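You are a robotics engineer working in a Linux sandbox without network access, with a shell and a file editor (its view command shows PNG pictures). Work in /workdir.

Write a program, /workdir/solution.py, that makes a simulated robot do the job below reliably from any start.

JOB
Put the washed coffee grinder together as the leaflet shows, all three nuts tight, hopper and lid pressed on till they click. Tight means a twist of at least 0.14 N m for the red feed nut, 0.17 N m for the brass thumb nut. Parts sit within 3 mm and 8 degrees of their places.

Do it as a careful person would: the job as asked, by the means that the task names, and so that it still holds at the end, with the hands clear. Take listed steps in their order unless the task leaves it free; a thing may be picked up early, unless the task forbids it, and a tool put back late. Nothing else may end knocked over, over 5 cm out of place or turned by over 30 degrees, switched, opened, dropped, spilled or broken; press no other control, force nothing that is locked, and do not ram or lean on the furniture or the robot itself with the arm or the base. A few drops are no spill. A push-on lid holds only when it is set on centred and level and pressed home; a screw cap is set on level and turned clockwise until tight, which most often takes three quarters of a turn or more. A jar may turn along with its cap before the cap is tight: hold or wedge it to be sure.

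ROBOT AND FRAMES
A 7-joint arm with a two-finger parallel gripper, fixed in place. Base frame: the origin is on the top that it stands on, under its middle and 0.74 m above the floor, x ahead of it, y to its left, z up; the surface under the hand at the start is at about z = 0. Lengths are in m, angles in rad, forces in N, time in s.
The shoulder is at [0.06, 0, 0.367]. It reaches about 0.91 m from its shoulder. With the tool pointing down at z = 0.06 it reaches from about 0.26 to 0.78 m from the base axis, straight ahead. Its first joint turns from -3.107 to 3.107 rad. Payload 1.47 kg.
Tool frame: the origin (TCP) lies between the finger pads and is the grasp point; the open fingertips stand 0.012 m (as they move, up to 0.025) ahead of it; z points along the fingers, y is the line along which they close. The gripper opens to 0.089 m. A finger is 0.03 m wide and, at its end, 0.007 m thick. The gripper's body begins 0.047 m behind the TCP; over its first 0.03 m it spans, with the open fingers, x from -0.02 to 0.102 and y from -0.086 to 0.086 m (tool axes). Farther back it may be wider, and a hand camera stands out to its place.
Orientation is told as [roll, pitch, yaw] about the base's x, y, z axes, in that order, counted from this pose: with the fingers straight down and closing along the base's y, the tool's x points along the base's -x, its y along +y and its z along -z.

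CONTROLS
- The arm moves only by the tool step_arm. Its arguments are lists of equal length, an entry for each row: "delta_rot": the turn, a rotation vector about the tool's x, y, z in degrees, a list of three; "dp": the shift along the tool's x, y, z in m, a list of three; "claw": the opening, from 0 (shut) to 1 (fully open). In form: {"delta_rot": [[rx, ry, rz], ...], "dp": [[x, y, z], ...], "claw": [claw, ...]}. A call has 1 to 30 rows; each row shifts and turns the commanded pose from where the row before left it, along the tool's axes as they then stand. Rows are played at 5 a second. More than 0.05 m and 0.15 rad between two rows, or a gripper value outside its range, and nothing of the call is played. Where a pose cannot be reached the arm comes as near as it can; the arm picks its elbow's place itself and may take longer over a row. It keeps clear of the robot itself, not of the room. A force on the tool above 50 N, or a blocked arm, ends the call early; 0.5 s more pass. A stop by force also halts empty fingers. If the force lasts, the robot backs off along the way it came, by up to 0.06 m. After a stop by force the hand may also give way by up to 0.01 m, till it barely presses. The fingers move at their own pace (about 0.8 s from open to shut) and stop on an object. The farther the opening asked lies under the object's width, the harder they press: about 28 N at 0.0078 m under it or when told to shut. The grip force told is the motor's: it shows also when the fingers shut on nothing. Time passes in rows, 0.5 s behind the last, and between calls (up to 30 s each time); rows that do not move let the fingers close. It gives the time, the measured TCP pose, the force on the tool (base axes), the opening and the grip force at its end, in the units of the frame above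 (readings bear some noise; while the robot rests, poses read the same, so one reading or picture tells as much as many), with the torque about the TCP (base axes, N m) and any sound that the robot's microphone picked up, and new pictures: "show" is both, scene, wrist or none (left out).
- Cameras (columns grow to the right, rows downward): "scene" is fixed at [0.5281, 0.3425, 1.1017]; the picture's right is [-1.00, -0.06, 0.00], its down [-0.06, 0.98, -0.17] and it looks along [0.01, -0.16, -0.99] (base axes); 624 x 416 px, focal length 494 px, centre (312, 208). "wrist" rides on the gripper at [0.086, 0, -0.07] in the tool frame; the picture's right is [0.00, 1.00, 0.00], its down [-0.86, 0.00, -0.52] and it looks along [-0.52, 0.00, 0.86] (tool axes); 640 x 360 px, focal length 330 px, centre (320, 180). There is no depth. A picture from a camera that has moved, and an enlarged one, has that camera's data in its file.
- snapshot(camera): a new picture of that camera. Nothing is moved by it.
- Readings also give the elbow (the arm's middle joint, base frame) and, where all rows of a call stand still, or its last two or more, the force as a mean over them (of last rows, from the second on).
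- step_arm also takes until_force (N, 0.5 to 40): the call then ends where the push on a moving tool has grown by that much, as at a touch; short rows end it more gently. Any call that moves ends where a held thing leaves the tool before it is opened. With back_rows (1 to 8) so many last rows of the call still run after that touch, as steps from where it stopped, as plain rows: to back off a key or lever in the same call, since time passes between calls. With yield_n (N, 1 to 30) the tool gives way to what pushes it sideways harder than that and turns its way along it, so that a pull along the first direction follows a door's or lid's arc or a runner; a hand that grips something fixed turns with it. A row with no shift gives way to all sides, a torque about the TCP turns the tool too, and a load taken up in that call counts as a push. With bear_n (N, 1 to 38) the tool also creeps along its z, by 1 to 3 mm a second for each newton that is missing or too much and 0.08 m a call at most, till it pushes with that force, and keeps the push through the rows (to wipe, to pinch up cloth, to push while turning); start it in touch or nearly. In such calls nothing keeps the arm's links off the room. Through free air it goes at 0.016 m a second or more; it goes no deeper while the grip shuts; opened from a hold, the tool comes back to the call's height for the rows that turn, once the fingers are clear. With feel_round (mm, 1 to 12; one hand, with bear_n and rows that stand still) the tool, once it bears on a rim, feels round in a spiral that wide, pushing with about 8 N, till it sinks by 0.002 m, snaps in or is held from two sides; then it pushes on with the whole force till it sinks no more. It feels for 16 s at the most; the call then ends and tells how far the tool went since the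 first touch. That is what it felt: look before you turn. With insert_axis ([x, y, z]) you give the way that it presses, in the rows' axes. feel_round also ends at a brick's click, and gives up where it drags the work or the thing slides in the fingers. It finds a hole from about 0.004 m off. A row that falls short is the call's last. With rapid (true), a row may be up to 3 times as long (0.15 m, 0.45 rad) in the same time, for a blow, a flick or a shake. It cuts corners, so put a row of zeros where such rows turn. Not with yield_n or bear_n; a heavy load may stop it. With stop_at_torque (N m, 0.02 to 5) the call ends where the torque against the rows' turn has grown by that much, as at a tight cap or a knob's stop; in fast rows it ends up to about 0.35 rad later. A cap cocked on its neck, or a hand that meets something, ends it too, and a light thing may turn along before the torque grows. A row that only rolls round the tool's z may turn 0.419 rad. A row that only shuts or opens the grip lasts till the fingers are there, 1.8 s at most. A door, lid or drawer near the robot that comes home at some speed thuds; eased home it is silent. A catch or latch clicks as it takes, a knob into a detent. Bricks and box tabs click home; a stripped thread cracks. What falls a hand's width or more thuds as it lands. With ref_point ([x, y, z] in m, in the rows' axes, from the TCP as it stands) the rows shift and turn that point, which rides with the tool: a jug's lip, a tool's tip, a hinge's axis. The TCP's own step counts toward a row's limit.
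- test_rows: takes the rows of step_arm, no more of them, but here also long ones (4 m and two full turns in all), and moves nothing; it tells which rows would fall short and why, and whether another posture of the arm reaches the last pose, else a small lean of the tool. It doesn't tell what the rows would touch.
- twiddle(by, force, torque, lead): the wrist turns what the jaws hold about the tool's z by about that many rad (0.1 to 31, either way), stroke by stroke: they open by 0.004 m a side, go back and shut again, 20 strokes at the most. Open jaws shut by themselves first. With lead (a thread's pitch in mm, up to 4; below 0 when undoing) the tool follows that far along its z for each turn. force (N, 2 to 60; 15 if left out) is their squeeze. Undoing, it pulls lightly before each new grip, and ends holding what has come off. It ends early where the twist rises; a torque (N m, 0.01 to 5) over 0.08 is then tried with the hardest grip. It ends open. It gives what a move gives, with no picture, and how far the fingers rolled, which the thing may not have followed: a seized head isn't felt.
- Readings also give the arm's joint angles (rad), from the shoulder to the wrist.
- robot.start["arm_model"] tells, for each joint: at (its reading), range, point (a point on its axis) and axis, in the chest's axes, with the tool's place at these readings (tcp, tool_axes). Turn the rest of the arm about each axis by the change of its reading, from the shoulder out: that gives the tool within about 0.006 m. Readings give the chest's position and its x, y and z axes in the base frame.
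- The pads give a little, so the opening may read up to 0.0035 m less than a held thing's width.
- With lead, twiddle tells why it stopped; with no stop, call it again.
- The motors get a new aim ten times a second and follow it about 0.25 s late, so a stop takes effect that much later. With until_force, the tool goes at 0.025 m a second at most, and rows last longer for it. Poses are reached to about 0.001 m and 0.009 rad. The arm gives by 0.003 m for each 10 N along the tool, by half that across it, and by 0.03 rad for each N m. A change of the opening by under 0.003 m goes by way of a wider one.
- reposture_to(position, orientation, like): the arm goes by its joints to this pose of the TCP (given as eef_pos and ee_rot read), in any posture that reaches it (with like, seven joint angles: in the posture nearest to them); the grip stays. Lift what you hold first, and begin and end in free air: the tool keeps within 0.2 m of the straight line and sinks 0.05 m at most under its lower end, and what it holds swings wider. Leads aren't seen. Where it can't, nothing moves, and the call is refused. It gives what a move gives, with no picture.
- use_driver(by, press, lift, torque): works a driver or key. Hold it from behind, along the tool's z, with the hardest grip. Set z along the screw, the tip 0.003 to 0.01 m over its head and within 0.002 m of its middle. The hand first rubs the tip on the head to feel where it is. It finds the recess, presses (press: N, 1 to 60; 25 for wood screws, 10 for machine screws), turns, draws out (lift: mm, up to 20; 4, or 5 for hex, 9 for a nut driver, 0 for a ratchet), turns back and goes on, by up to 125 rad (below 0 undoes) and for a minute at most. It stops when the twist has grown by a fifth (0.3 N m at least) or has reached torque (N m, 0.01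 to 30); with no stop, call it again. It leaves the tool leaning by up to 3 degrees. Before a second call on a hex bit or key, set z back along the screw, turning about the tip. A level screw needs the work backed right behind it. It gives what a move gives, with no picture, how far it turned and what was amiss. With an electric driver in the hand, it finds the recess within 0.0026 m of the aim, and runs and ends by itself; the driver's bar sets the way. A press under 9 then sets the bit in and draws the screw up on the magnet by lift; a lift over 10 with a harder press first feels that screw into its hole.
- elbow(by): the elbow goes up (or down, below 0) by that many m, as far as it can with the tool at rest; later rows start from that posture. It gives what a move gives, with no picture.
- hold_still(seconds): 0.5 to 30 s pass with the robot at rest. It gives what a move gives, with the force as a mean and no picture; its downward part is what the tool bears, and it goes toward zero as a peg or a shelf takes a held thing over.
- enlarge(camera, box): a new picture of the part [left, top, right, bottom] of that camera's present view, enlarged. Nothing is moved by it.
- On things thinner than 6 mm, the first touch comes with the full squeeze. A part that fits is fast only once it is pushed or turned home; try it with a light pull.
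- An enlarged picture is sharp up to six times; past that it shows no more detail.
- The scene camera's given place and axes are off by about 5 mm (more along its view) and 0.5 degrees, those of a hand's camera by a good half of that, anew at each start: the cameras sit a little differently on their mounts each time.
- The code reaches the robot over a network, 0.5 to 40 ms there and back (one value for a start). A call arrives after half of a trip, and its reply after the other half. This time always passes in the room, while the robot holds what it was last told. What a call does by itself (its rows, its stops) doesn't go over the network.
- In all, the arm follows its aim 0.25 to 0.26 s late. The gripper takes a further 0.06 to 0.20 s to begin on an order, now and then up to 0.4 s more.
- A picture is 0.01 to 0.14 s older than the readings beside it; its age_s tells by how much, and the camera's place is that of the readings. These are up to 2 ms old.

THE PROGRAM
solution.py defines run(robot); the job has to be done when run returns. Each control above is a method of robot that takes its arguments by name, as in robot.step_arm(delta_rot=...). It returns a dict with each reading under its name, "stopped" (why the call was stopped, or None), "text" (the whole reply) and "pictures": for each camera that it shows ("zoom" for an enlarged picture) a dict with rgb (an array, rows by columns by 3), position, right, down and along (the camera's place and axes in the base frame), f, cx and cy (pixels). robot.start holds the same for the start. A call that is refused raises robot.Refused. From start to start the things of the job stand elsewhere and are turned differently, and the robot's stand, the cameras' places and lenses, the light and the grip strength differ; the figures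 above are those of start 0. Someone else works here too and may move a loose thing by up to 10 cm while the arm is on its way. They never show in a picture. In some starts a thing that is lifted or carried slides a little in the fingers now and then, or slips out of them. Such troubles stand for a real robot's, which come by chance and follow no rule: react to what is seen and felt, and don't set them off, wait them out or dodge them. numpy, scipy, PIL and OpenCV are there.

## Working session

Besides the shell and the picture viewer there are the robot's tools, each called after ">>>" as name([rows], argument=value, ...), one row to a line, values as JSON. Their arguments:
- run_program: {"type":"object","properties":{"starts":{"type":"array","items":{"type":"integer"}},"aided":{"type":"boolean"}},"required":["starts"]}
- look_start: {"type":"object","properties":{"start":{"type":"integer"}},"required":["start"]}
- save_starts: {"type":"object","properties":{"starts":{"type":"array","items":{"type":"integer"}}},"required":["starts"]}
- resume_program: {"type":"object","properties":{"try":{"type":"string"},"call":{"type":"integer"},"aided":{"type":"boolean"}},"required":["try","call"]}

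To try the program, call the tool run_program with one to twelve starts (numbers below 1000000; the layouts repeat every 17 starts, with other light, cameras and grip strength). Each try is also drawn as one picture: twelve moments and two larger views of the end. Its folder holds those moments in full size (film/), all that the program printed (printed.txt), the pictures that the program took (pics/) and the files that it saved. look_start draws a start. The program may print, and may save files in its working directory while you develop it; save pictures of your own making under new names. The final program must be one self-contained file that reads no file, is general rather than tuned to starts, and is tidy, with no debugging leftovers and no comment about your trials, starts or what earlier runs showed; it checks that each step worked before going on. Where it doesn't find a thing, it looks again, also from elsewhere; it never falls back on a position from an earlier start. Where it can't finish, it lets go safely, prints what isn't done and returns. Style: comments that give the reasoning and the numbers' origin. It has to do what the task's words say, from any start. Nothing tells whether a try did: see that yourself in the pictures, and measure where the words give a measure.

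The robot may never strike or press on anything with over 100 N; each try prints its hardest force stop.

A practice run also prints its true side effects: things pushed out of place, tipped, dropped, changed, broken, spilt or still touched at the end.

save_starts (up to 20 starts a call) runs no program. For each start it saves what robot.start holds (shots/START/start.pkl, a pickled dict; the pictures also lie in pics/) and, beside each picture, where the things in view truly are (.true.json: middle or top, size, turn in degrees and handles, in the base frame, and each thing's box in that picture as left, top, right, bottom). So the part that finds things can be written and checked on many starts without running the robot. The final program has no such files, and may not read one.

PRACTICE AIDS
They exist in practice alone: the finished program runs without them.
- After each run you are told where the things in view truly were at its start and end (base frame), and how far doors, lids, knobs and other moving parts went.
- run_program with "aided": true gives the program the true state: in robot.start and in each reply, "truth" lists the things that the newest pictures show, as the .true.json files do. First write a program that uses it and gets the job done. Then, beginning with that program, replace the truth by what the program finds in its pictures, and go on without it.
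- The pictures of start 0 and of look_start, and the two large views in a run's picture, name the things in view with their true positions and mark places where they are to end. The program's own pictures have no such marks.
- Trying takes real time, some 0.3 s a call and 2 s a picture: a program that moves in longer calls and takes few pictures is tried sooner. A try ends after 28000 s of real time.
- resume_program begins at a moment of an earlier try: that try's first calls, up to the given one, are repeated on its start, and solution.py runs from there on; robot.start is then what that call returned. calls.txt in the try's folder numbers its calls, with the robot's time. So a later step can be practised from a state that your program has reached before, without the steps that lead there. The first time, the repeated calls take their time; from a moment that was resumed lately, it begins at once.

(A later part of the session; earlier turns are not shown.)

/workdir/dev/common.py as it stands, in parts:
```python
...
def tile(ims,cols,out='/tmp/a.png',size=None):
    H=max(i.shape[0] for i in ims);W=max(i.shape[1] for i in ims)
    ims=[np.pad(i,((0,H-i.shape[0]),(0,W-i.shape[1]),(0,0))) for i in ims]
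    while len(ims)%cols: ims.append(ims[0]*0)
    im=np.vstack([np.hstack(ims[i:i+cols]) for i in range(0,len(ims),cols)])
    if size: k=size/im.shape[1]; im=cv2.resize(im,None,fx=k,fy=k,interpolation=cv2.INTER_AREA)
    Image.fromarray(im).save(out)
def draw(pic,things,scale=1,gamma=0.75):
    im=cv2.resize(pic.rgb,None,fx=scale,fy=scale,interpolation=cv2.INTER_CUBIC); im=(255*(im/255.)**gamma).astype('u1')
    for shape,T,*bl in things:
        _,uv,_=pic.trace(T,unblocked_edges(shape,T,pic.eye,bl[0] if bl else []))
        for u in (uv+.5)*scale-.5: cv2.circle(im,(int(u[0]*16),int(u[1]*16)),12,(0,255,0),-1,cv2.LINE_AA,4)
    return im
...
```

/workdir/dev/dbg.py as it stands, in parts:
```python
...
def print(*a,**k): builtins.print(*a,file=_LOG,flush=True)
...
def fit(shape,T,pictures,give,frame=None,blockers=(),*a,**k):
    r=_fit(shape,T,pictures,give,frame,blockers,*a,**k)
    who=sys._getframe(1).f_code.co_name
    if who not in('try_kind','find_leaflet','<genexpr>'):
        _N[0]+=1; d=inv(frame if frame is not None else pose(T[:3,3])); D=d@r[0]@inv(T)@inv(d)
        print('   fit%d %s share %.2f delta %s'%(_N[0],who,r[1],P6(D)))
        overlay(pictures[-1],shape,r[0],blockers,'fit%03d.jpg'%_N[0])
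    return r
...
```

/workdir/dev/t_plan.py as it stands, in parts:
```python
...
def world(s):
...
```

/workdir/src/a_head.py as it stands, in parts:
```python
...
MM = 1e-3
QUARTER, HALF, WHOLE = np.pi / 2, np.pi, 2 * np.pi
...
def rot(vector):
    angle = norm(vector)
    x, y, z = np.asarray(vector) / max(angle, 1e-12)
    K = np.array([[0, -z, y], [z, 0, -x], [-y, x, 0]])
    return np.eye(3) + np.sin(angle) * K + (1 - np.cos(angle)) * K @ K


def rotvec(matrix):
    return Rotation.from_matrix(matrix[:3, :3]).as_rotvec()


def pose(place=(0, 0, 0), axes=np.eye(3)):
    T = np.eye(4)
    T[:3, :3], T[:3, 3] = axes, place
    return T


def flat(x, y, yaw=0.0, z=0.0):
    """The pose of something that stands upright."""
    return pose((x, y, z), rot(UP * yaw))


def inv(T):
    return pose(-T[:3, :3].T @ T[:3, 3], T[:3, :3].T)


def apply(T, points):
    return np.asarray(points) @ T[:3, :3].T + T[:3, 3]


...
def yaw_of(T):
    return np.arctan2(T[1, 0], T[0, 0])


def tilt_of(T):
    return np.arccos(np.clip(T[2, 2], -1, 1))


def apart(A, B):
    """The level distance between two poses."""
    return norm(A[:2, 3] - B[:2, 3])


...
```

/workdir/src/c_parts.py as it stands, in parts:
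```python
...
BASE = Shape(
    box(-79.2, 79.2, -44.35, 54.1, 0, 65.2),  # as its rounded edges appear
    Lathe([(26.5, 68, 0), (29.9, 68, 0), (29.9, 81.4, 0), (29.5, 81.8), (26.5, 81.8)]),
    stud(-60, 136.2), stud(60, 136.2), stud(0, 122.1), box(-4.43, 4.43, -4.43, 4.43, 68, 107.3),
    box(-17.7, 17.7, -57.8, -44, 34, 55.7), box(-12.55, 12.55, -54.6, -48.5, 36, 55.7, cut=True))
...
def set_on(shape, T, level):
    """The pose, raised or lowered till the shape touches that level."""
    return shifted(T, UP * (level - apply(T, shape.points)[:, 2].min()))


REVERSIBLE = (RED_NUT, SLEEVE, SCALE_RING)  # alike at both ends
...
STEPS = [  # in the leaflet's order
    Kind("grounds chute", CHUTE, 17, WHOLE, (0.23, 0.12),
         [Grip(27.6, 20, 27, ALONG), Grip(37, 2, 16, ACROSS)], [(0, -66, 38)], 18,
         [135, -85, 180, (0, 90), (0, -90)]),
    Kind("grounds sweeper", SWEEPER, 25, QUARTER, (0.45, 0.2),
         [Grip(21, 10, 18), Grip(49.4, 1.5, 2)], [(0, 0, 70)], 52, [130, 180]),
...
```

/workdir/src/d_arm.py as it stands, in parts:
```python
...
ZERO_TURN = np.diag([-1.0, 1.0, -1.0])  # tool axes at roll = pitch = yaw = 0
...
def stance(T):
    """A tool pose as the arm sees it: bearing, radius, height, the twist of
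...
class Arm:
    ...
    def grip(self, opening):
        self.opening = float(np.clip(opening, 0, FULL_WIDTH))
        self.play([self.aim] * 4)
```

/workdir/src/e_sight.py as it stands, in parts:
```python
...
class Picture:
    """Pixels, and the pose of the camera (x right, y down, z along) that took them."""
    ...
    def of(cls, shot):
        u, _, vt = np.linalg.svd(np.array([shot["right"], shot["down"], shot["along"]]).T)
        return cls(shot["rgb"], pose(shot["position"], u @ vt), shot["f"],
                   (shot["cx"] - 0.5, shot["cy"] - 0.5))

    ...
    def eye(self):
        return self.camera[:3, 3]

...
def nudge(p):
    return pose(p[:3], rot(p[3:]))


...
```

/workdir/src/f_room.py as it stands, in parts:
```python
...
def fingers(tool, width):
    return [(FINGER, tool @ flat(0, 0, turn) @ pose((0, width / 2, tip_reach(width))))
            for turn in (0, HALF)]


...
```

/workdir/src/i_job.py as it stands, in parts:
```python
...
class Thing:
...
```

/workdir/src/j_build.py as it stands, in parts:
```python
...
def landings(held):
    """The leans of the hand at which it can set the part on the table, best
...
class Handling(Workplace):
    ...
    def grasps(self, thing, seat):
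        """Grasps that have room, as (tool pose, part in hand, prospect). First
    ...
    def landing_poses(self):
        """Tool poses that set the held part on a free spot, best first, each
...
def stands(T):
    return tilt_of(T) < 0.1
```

```bash
cd /workdir; export OMP_NUM_THREADS=1; cat > dev/t_cal.py <<'E'
exec(open('/workdir/dev/common.py').read()); exec(open('/workdir/src/f_room.py').read())
s=int(sys.argv[1]); D=f'runs/015_start{s}/pics/'
st=pickle.load(open(f'shots/{s}/start.pkl','rb'))
tool0=pose(st['eef_pos'],Rotation.from_euler('xyz',st['ee_rot']).as_matrix()@ZERO_TURN); told=inv(tool0)@Picture.of(st['pictures']['wrist']).camera
def load(f):
    j=json.load(open(f[:-4]+'.json')); j['rgb']=np.array(Image.open(f).convert('RGB')); p=Picture.of(j); p.tool=p.camera@inv(told); p.name=os.path.basename(f)[:3]; return p
pics=[load(f) for f in sorted(glob.glob(D+'*_zoom.png'))]; pics=[p for p in pics if p.eye[2]<.7]
base0={12:flat(.3764,-.1196,np.radians(-47.78)),4:flat(.33744,-.09284,np.radians(103.8))}[s]
cal=[p for p in pics[:6] if int(p.name)<45]
P6=lambda T:'%s r%s'%(T[:3,3]*1e3,np.degrees(rotvec(T)))
m0={12:nudge(np.r_[1.36e-3,-1.09e-3,0,np.radians([.14,-.14,.41])]),4:nudge(np.r_[.55e-3,-4.56e-3,3.22e-3,np.radians([-.29,.03,.02])])}[s]
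for gz in (0,0.003):
    mount=told@m0; base=base0
    for reach in (3,1.5,1):
        for p in pics: p.camera=p.tool@mount
        base,share,ch=fit(BASE,base,cal,[3*MM,3*MM,gz,0,0,.03],reach=reach*MM,camera_give=[3*MM,3*MM,7*MM,.006,.006,.006]); mount=mount@ch
    for p in pics: p.camera=p.tool@mount
    print('gz',gz,'share %.2f'%share,P6(base),'mount',P6(inv(told)@mount))
    for p in cal:
        T,sh,_=fit(BASE,base,[p],[3*MM,3*MM,3*MM,0,0,.03],reach=1.5*MM); print('  ',p.name,'%.2f'%sh,P6(inv(base)@T),stance(p.tool)[3:])
    if gz==0: tile([draw(p,[(BASE,base)],1) for p in cal],2); keep=base,mount
base,mount=keep
for p in pics[len(cal):]:
    p.camera=p.tool@mount
    if apart(p.tool,base)<.075 and p.tool[2,3]<.26:
        T,sh,_=fit(BASE,base,[p],[1*MM,1*MM,0,0,0,0],reach=1.5*MM); print('  ',p.name,'%.2f'%sh,P6(inv(base)@T),'z %.0f'%(p.tool[2,3]*1e3),stance(p.tool)[3:4])
E
python3 dev/t_cal.py 4; python3 dev/t_cal.py 12
```

```text
gz 0 share 0.76 [336.924 -92.629   0.   ] r[ -0.     -0.    103.554] mount [ 1.517 -5.664  3.036] r[-0.6   -0.132  0.291]
   018 0.81 [-0.046 -0.053  0.061] r[ 0.    -0.    -0.022] [ 0.002 -0.001  0.354]
   022 0.73 [0.118 0.099 0.483] r[ 0.     0.    -0.126] [ 1.24  -0.004  0.002]
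   026 0.93 [ 0.286 -0.023  0.222] r[0.    0.    0.002] [ 2.341 -0.007  0.303]
   030 0.88 [-0.437  0.06   0.146] r[-0.    -0.    -0.024] [-1.349  0.006  0.3  ]
   034 0.87 [ 0.002 -0.224  0.052] r[-0.    0.    0.22] [-2.255 -0.001 -0.005]
   038 0.71 [0.052 0.401 0.177] r[ 0.     0.    -0.111] [-0.002  0.004 -0.1  ]
gz 0.003 share 0.83 [336.959 -92.725   2.173] r[ -0.      0.    103.697] mount [ 1.131 -3.62   1.064] r[-0.288 -0.039  0.149]
   018 0.84 [-0.01   0.035 -0.178] r[-0.     0.    -0.023] [ 0.002 -0.001  0.354]
   022 0.76 [ 0.42  -0.082  0.374] r[ 0.     0.    -0.142] [ 1.24  -0.004  0.002]
   026 0.93 [ 0.031 -0.018  0.183] r[0.    0.    0.021] [ 2.341 -0.007  0.303]
   030 0.89 [-0.    -0.048 -0.092] r[-0.     0.    -0.049] [-1.349  0.006  0.3  ]
   034 0.93 [-0.003 -0.017 -0.061] r[-0.     0.     0.104] [-2.255 -0.001 -0.005]
   038 0.74 [-0.066  0.053  0.022] r[ 0.     0.    -0.044] [-0.002  0.004 -0.1  ]
   082 0.32 [ 0.628 -0.679  0.   ] r[ 0.  0. -0.] z 124 [0.462]
   091 0.31 [ 0.27  -0.979 -0.   ] r[0. 0. 0.] z 145 [0.469]
   112 0.33 [-0.336  0.02   0.   ] r[ 0. -0. -0.] z 181 [-0.484]
   121 0.72 [-0.147 -0.174 -0.   ] r[0. 0. 0.] z 155 [-0.482]
   142 0.38 [0.332 0.145 0.   ] r[ 0.  0. -0.] z 175 [-0.26]
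   154 0.70 [-0.31  -0.202  0.   ] r[ 0.  0. -0.] z 164 [-0.258]
   174 0.59 [0.104 0.306 0.   ] r[ 0.  0. -0.] z 179 [0.046]
   191 0.59 [-0.053  0.262  0.   ] r[ 0. -0.  0.] z 185 [-0.105]
   209 0.24 [-0.435 -0.505  0.   ] r[ 0. -0. -0.] z 191 [-0.064]
   222 0.49 [-0.295 -0.521  0.   ] r[ 0. -0.  0.] z 180 [-0.068]
   241 0.00 [0. 0. 0.] r[0. 0. 0.] z 194 [0.366]
   254 0.71 [-0.237 -0.466  0.   ] r[ 0. -0. -0.] z 184 [0.371]
   294 0.50 [ 0.161 -0.02  -0.   ] r[ 0. -0. -0.] z 181 [-1.008]
   306 0.56 [ 0.159  0.248 -0.   ] r[ 0. -0. -0.] z 173 [-0.99]
   323 0.22 [-0.157  0.283  0.   ] r[ 0. -0. -0.] z 188 [-1.126]
   334 0.45 [-0.078  0.221 -0.   ] r[ 0. -0. -0.] z 181 [-1.124]
   353 0.37 [-0.153  0.183 -0.   ] r[-0.  0. -0.] z 193 [1.089]
   363 0.34 [-0.193 -0.03   0.   ] r[-0.  0. -0.] z 198 [1.089]
   382 0.30 [-0.012 -0.531  0.   ] r[ 0. -0.  0.] z 190 [-0.848]
   404 0.43 [-0.306 -0.022 -0.   ] r[0. 0. 0.] z 196 [-0.881]
   421 0.00 [0. 0. 0.] r[0. 0. 0.] z 190 [-1.204]
   443 0.48 [-0.406  0.347  0.   ] r[ 0. -0. -0.] z 198 [-0.868]
   462 0.23 [-0.38   0.361 -0.   ] r[-0.  0. -0.] z 188 [0.034]
   471 0.29 [-0.24   0.492  0.   ] r[ 0.  0. -0.] z 189 [0.044]
   508 0.38 [-0.297  0.388 -0.   ] r[ 0.  0. -0.] z 225 [0.04]
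   539 0.40 [-0.222  0.187 -0.   ] r[ 0. -0. -0.] z 259 [0.046]
gz 0 share 0.71 [ 376.67  -120.128    0.   ] r[ -0.     -0.    -47.606] mount [ 0.677 -2.025  1.042] r[-0.089  0.007  0.277]
   021 0.83 [ 0.202  0.078 -0.268] r[-0.    -0.    -0.027] [0.004 0.002 0.343]
   024 0.79 [-0.161 -0.012  0.561] r[-0.     0.    -0.066] [1.247 0.005 0.001]
   028 0.88 [-0.004  0.423  0.028] r[ 0.    -0.    -0.036] [2.329 0.004 0.304]
   032 0.87 [-0.175 -0.173 -0.001] r[-0.  -0.  -0.1] [-1.342 -0.005  0.298]
   036 0.66 [0.076 0.361 0.171] r[ 0.     0.    -0.221] [-2.264 -0.006  0.   ]
   040 0.75 [0.283 0.267 1.287] r[0.    0.    0.021] [ 0.003  0.003 -0.101]
gz 0.003 share 0.77 [ 376.675 -120.032    2.129] r[  0.     -0.    -48.207] mount [ 1.68  -0.446 -1.088] r[ 0.13  -0.288  0.781]
   021 0.81 [-0.017 -0.026 -0.233] r[ 0.    -0.     0.025] [0.004 0.002 0.343]
   024 0.85 [-0.117  0.081  0.153] r[ 0.    -0.    -0.028] [1.247 0.005 0.001]
   028 0.89 [0.149 0.208 0.025] r[-0.     0.     0.043] [2.329 0.004 0.304]
   032 0.83 [-0.211 -0.098  0.312] r[-0.    -0.    -0.008] [-1.342 -0.005  0.298]
   036 0.66 [ 0.128 -0.177  0.291] r[ 0.     0.    -0.041] [-2.264 -0.006  0.   ]
   040 0.72 [0.889 0.556 0.923] r[0.   0.   0.05] [ 0.003  0.003 -0.101]
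   062 1.00 [ 0.108 -0.156  0.   ] r[0. 0. 0.] z 127 [1.291]
   074 0.76 [ 0.364  0.053 -0.   ] r[-0. -0. -0.] z 144 [1.291]
   093 0.33 [-0.326 -0.35   0.   ] r[ 0.  0. -0.] z 182 [0.148]
   105 0.68 [-0.193 -0.135  0.   ] r[-0.  0.  0.] z 154 [0.14]
   126 0.47 [-0.258  0.099  0.   ] r[ 0.  0. -0.] z 175 [-0.248]
   138 0.64 [-0.303  0.056  0.   ] r[ 0.  0. -0.] z 164 [-0.257]
   158 0.22 [-0.526  0.108  0.   ] r[0. 0. 0.] z 179 [0.055]
   180 0.51 [-0.147 -0.352  0.   ] r[ 0.  0. -0.] z 188 [0.147]
   198 0.00 [0. 0. 0.] r[0. 0. 0.] z 192 [-0.042]
   224 0.83 [-0.312 -0.368 -0.   ] r[ 0.  0. -0.] z 244 [-0.042]
   239 0.30 [0.005 0.086 0.   ] r[-0.  0. -0.] z 193 [0.125]
   253 0.55 [0.585 0.647 0.   ] r[-0. -0.  0.] z 181 [0.122]
   272 0.44 [-0.837 -0.114 -0.   ] r[-0.  0. -0.] z 183 [-0.465]
   284 0.53 [-0.291 -0.232 -0.   ] r[ 0.  0. -0.] z 175 [-0.468]
   301 0.28 [-0.438  0.077 -0.   ] r[ 0.  0. -0.] z 189 [-1.091]
   312 0.38 [-0.654  0.025  0.   ] r[-0.  0. -0.] z 181 [-1.112]
   329 0.33 [-0.154  0.33   0.   ] r[-0.  0.  0.] z 193 [0.053]
   351 0.41 [-0.071  0.055  0.   ] r[0. 0. 0.] z 198 [0.047]
   369 0.00 [0. 0. 0.] r[0. 0. 0.] z 191 [-0.564]
   408 0.47 [-0.846  0.309  0.   ] r[-0. -0. -0.] z 194 [-0.789]
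   493 0.25 [-0.731  0.275  0.   ] r[ 0. -0. -0.] z 226 [0.056]
   509 0.20 [-0.612  0.399  0.   ] r[-0. -0. -0.] z 257 [0.063]
```

View /tmp/a.png

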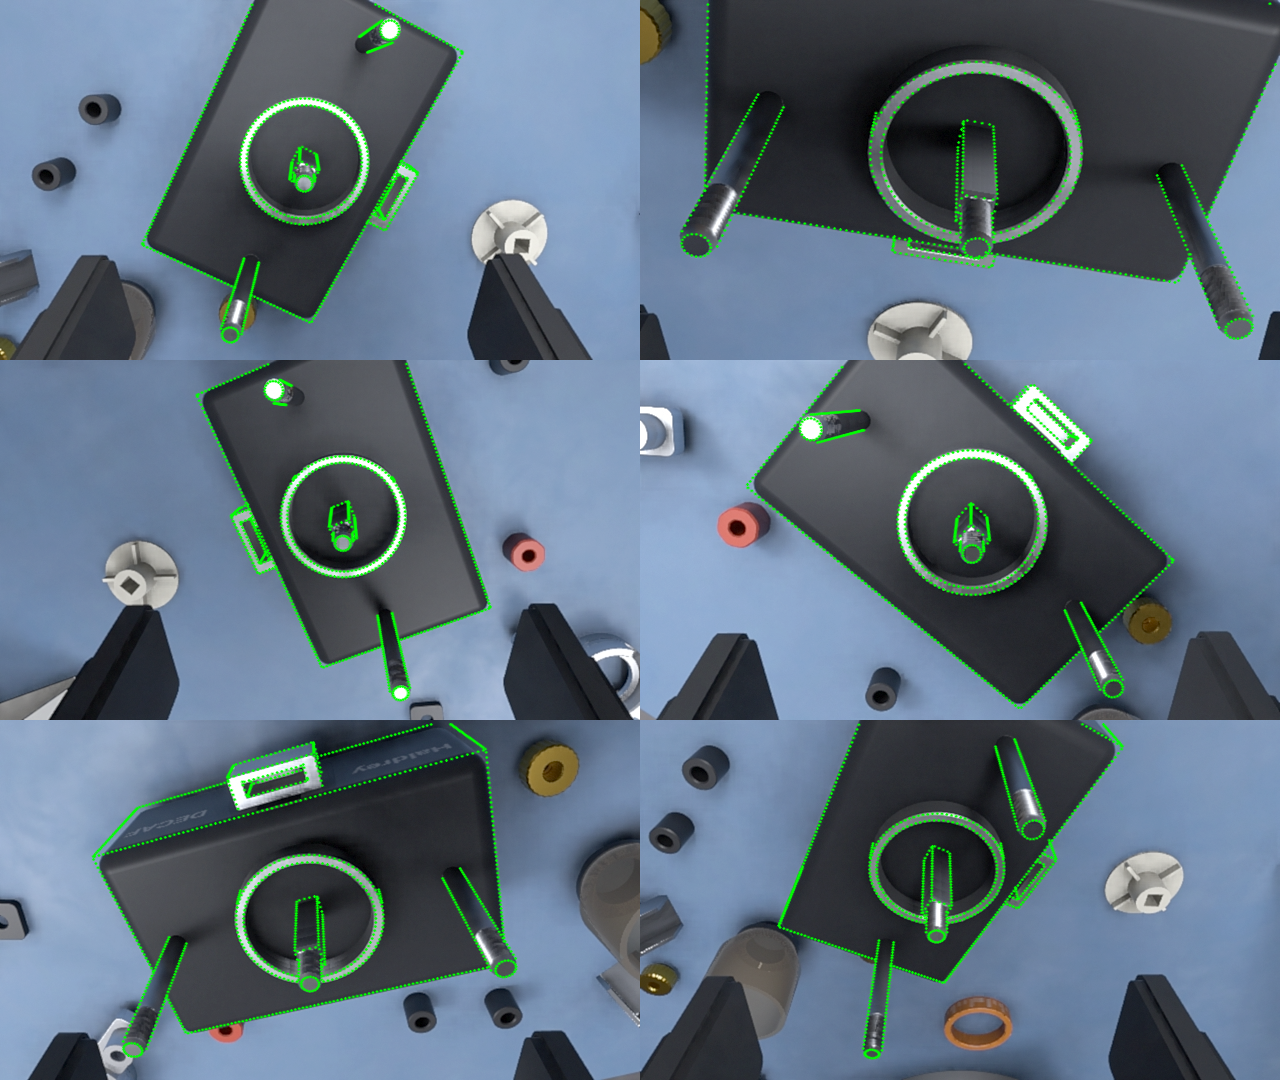

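```bash
cd /workdir; export OMP_NUM_THREADS=1; cat dev/t_rests.py; cat > dev/t_right.py <<'E'
exec(open('/workdir/dev/t_plan.py').read().split("if __name__")[0])
j=world(0); j.loose=[]; rng=np.random.default_rng(int(sys.argv[1]))
x,y=np.meshgrid(np.arange(.2,.8,.02),np.arange(-.15,.25,.02)); j.ground=np.c_[x.ravel(),y.ravel(),0*x.ravel()]
for n,kind in enumerate(STEPS):
  if len(sys.argv)>2 and str(n) not in sys.argv[2:]: continue
  j.fitted=[Thing(k,s) for k in STEPS[:n] for s in k.seats]; seat=kind.seats[0]
  for rest in kind.rests[1:]:
    t=Thing(kind,flat(.56,-.02,rng.uniform(0,WHOLE))@rest); out=[]; t0=time.time()
    for step in range(4):
        r=next(j.grasps(t,seat),None)
        if r is None: out.append('NO GRASP'); break
        g,h,pr=r; out.append('grasp w%.0f lean %.1f'%(h.grip.width*1e3,stance(g)[5]))
        if pr<0: out.append('OK'); break
        j.held=h; L=landings(h)[:1]; r=next(j.landing_poses(),None); j.held=None
        if r is None: out.append('NO LANDING'); break
        goal,th=r; T=goal@h.pose; out.append('set lean %.1f tilt %.0f->%.0f'%(stance(goal)[5],np.degrees(tilt_of(T)),np.degrees(L[0][0])))
        # settle
        ax=goal[:3,1]; best=min((set_on(kind.shape,pose(T[:3,3],rot(ax*a)@T[:3,:3]),0) for a in np.linspace(-L[0][1]-.03,L[0][1]+.03,41)),key=lambda U:apply(U,kind.shape.weight)[2])
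        if kind.shape in REVERSIBLE and tilt_of(best)>2.9: best=flat(*best[:2,3])
        t=Thing(kind,flat(*best[:2,3],yaw_of(best)) if stands(best) else best)
    print(kind.name,'%.0f'%np.degrees(tilt_of(rest)),'%.0fs'%(time.time()-t0),'; '.join(out),flush=True)
E
(timeout 560 python3 dev/t_right.py 1 0 1 2 3 4 > /tmp/p1.txt 2>&1 & timeout 560 python3 dev/t_right.py 1 5 6 7 8 9 10 11 > /tmp/p2.txt 2>&1; wait); cat /tmp/p1.txt /tmp/p2.txt
```

```text
exec(open('/workdir/dev/common.py').read())
from scipy.spatial import ConvexHull
for k in STEPS:
    s=k.shape; g=np.random.default_rng(0).uniform(s.lo,s.hi,(200000,3)); c=g[s.contains(g/MM)].mean(0)
    pts=np.vstack([np.vstack(x.creases(1.0))[:,:3] for x in s.solids if not x.cut])*MM
    H=ConvexHull(pts); ups=-H.equations[:,:3]; V=pts[H.vertices]-c
    h=lambda U:(-(U@V.T)).max(-1)
    rng=np.random.default_rng(1); U=rng.normal(size=(1500,3)); U/=np.linalg.norm(U,axis=1,keepdims=True)
    for step in [0.1]*40+[0.04]*30+[0.01]*40:
        C=U[:,None]+step*rng.normal(size=(len(U),8,3))*.6; C[:,0]=U; C/=np.linalg.norm(C,axis=2,keepdims=True)
        U=C[np.arange(len(U)),h(C).argmin(1)]
    th=np.degrees(np.arccos(U[:,2])); az=np.degrees(np.arctan2(U[:,1],U[:,0]))%(np.degrees(k.period) if k.period>2 else 1e-9)
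    key=[(int(round(t/4)*4),0 if t<4 or t>176 else int(round(a/15)*15)) for t,a in zip(th,az)]
    import collections
    print(k.name,'com',c*1e3,[(q,'%.0f%%'%(n/15),'%.1f'%np.median(th[[x==q for x in key]])) for q,n in collections.Counter(key).most_common() if n>12])
grounds chute 135 0s grasp w28 lean -0.7; set lean 1.2 tilt 26->0; grasp w28 lean 0.0; OK
grounds chute 85 0s grasp w28 lean -0.3; set lean 1.2 tilt 0->0; grasp w28 lean 0.0; OK
grounds chute 180 0s grasp w28 lean 0.9; set lean -0.6 tilt 92->86; grasp w28 lean 0.7; set lean -0.8 tilt 0->0; grasp w28 lean 0.0; OK
grounds chute 90 1s grasp w37 lean 0.0; set lean 1.2 tilt 22->0; grasp w28 lean 0.0; set lean 0.0 tilt 0->0; grasp w28 lean 0.0; set lean 0.0 tilt 0->0; grasp w28 lean 0.0; set lean 0.0 tilt 0->0
grounds chute 90 0s grasp w37 lean 0.0; set lean 1.2 tilt 22->0; grasp w28 lean 0.0; OK
grounds sweeper 130 2s grasp w49 lean 1.1; set lean -0.5 tilt 36->0; grasp w21 lean 0.0; OK
grounds sweeper 180 5s grasp w49 lean 0.0; set lean 0.9 tilt 130->132; grasp w49 lean 0.7; set lean -0.7 tilt 48->0; grasp w21 lean 0.0; OK
cone burr 118 1s grasp w30 lean 1.0; set lean -0.4 tilt 38->0; grasp w30 lean 0.0; OK
cone burr 180 2s grasp w30 lean 0.1; set lean 1.2 tilt 118->120; grasp w30 lean 0.7; set lean -0.5 tilt 52->0; grasp w30 lean 0.0; OK
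red feed nut 90 1s grasp w22 lean 0.1; set lean 1.2 tilt 26->0; grasp w22 lean 0.0; OK
spacer sleeve 90 1s grasp w18 lean 0.1; set lean 1.1 tilt 150->0; grasp w18 lean 0.0; OK
burr carrier 149 1s grasp w58 lean -0.7; set lean 1.2 tilt 52->0; grasp w58 lean 0.0; OK
burr carrier 180 1s grasp w58 lean -0.7; set lean 1.2 tilt 70->0; grasp w58 lean 0.0; OK
burr carrier 90 0s NO GRASP
ring burr 180 3s grasp w45 lean -0.7; set lean 0.9 tilt 90->92; grasp w45 lean -0.7; set lean 0.8 tilt 6->0; grasp w45 lean 0.0; OK
ring burr 90 1s grasp w45 lean 0.9; set lean -0.7 tilt 0->0; grasp w45 lean 0.0; OK
throat plate 180 3s grasp w58 lean -0.7; set lean 1.2 tilt 70->0; grasp w43 lean 0.0; OK
throat plate 114 2s NO GRASP
brass thumb nut 180 2s grasp w25 lean 1.1; set lean -0.4 tilt 94->92; grasp w25 lean 0.8; set lean -0.4 tilt 22->0; grasp w25 lean 0.0; OK
brass thumb nut 90 1s grasp w25 lean 1.1; set lean -0.3 tilt 10->0; grasp w25 lean 0.0; OK
brass thumb nut 51 1s grasp w25 lean 0.1; set lean 1.0 tilt 0->0; grasp w25 lean 0.0; OK
orange scale ring 90 1s grasp w56 lean 0.5; set lean -0.7 tilt 22->0; grasp w56 lean 0.0; OK
bean hopper 84 1s grasp w56 lean -0.3; set lean 1.2 tilt 0->0; grasp w56 lean 0.0; OK
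bean hopper 180 2s grasp w56 lean 1.0; set lean -0.8 tilt 78->74; grasp w56 lean 0.4; set lean -0.9 tilt 0->0; grasp w56 lean 0.0; OK
grinder lid 145 2s grasp w58 lean 0.8; set lean -0.8 tilt 56->0; grasp w19 lean 0.0; OK
grinder lid 180 3s grasp w58 lean -0.7; set lean 1.2 tilt 72->0; grasp w19 lean 0.0; OK
```

```bash
cd /workdir; export OMP_NUM_THREADS=1; cat > dev/t_seat.py <<'E'
exec(open('/workdir/dev/t_cal.py').read().split("for gz in")[0])
mount=told@m0; base=base0
for reach in (3,1.5):
    for p in pics: p.camera=p.tool@mount
    base,share,ch=fit(BASE,base,cal,[3*MM,3*MM,0,0,0,.03],reach=reach*MM,camera_give=[3*MM,3*MM,7*MM,.006,.006,.006]); mount=mount@ch
for p in pics: p.camera=p.tool@mount
names={4:'091 121 154 191 222 254 306 334 363 404 443 471 508 539',12:'074 105 138 180 224 253 284 312 351 408'}[s].split()
steps=[(k,se) for k in STEPS for se in k.seats]; fitted=[]; ims=[]; prev=None
for n,(k,se) in zip(names,steps):
    p=[p for p in pics if p.name==n][0]; bl=[(BASE,base)]+fitted+fingers(p.tool,k.grips[0].width+.006)
    give=[1*MM,1*MM,1.5*MM,.01,.01,.03*(k.period>0)]
    T,sh,_=fit(k.shape,base@se,[p],give,None,bl)
    hi=[fit(k.shape,base@se@flat(0,0,0,dz),[p],give,None,bl) for dz in (.004,.008,-.004)]
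    ab=fit(k.shape,base@se,[prev[0]],give,None,prev[1])[1] if prev else 0
    print(k.name,'%.2f'%sh,P6(inv(base@se)@T),'| off-height',['%.2f %.1f'%(h[1],(h[0][2,3]-se[2,3])*1e3) for h in hi],'| absent %.2f'%ab)
    ims.append(draw(p,[(k.shape,T,bl)],.7)); fitted.append((k.shape,base@se)); prev=(p,bl+fitted[-1:])
tile(ims,4)
E
python3 dev/t_seat.py 12; python3 dev/t_seat.py 4
```

```text
grounds chute 0.79 [-0.1    0.117 -0.068] r[0.487 0.231 0.044] | off-height ['0.78 0.7', '0.41 5.2', '0.87 -0.7'] | absent 0.00
grounds sweeper 0.76 [0.093 0.054 0.299] r[-0.22   0.009 -0.566] | off-height ['0.53 2.3', '0.36 7.4', '0.76 0.2'] | absent 0.00
cone burr 0.70 [-0.118  0.457  0.566] r[-0.189  0.135  0.019] | off-height ['0.46 2.1', '0.26 7.0', '0.35 -4.3'] | absent 0.32
red feed nut 0.84 [0.307 0.098 0.379] r[ 0.257  0.231 -0.   ] | off-height ['0.83 0.8', '0.26 8.1', '0.44 -2.2'] | absent 0.20
spacer sleeve 0.89 [-0.069 -0.493  0.649] r[-0.453  0.531  0.   ] | off-height ['0.90 1.7', '0.85 4.2', '0.89 -0.4'] | absent 0.16
spacer sleeve 0.88 [0.365 0.044 0.499] r[-0.425  0.369  0.   ] | off-height ['0.89 1.1', '0.34 8.8', '0.89 -0.1'] | absent 0.00
burr carrier 0.74 [ 0.407 -0.064  0.821] r[-0.236 -0.116  0.14 ] | off-height ['0.73 1.0', '0.41 7.5', '0.53 -1.9'] | absent 0.17
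ring burr 0.86 [-0.192  0.188  1.375] r[-0.255 -0.755 -0.573] | off-height ['0.81 1.8', '0.39 9.5', '0.43 -4.4'] | absent 0.32
throat plate 0.75 [-0.067  0.113 -0.041] r[-0.01   0.226  0.027] | off-height ['0.35 5.2', '0.33 7.3', '0.45 -2.2'] | absent 0.20
brass thumb nut 0.52 [-0.1   -0.004  2.678] r[ 0.066  0.035 -0.   ] | off-height ['0.95 2.0', '0.34 6.7', '0.43 -5.2'] | absent 0.17
grounds chute 0.84 [-0.145  0.029 -0.717] r[0.038 0.269 0.088] | off-height ['0.66 1.4', '0.56 7.9', '0.85 -1.8'] | absent 0.00
grounds sweeper 0.96 [-0.324 -0.474 -0.564] r[ 0.273 -0.225  0.178] | off-height ['0.55 3.3', '0.44 11.2', '0.98 -0.7'] | absent 0.00
cone burr 0.72 [-0.017 -0.601 -0.292] r[ 0.281 -0.152 -0.056] | off-height ['0.37 4.1', '0.25 8.2', '0.71 -1.0'] | absent 0.34
red feed nut 0.83 [-0.231 -0.217 -0.498] r[ 0.137 -0.123  0.   ] | off-height ['0.28 5.3', '0.22 8.6', '0.43 -2.9'] | absent 0.25
spacer sleeve 0.84 [ 0.038 -0.377 -0.009] r[ 0.251 -0.113  0.   ] | off-height ['0.82 0.6', '0.34 8.4', '0.82 -0.7'] | absent 0.00
spacer sleeve 0.90 [-0.406  0.844  0.497] r[0.015 0.146 0.   ] | off-height ['0.90 0.9', '0.36 6.6', '0.36 -4.6'] | absent 0.00
burr carrier 0.81 [-0.334  0.155 -0.678] r[ 0.069 -0.297  0.323] | off-height ['0.48 3.7', '0.40 8.7', '0.78 -0.8'] | absent 0.11
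ring burr 0.86 [ 0.532  0.299 -0.037] r[-0.253 -0.026 -0.496] | off-height ['0.56 2.4', '0.37 7.6', '0.42 -4.5'] | absent 0.29
throat plate 0.77 [-0.511 -0.332 -0.055] r[0.347 0.431 0.257] | off-height ['0.31 3.5', '0.27 8.7', '0.40 -2.1'] | absent 0.29
brass thumb nut 0.93 [ 0.476 -0.186 -0.429] r[-0.131  0.24   0.   ] | off-height ['0.93 0.2', '0.42 8.8', '0.36 -2.8'] | absent 0.20
brass thumb nut 0.96 [-0.074  0.473 -0.393] r[-0.064  0.075  0.   ] | off-height ['0.93 0.2', '0.27 8.7', '0.50 -0.4'] | absent 0.00
orange scale ring 0.91 [-0.163  0.165  0.387] r[ 0.316 -0.118  0.   ] | off-height ['0.30 4.8', '0.25 7.4', '0.37 -1.8'] | absent 0.00
bean hopper 0.24 [-0.779 -0.657 -0.438] r[-0.261  0.101 -0.   ] | off-height ['0.18 4.7', '0.20 8.1', '0.32 -5.5'] | absent 0.46
grinder lid 0.21 [-0.285  0.105 -1.687] r[ 0.012 -0.032 -0.   ] | off-height ['0.14 4.5', '0.18 8.5', '0.24 -6.2'] | absent 0.20
```

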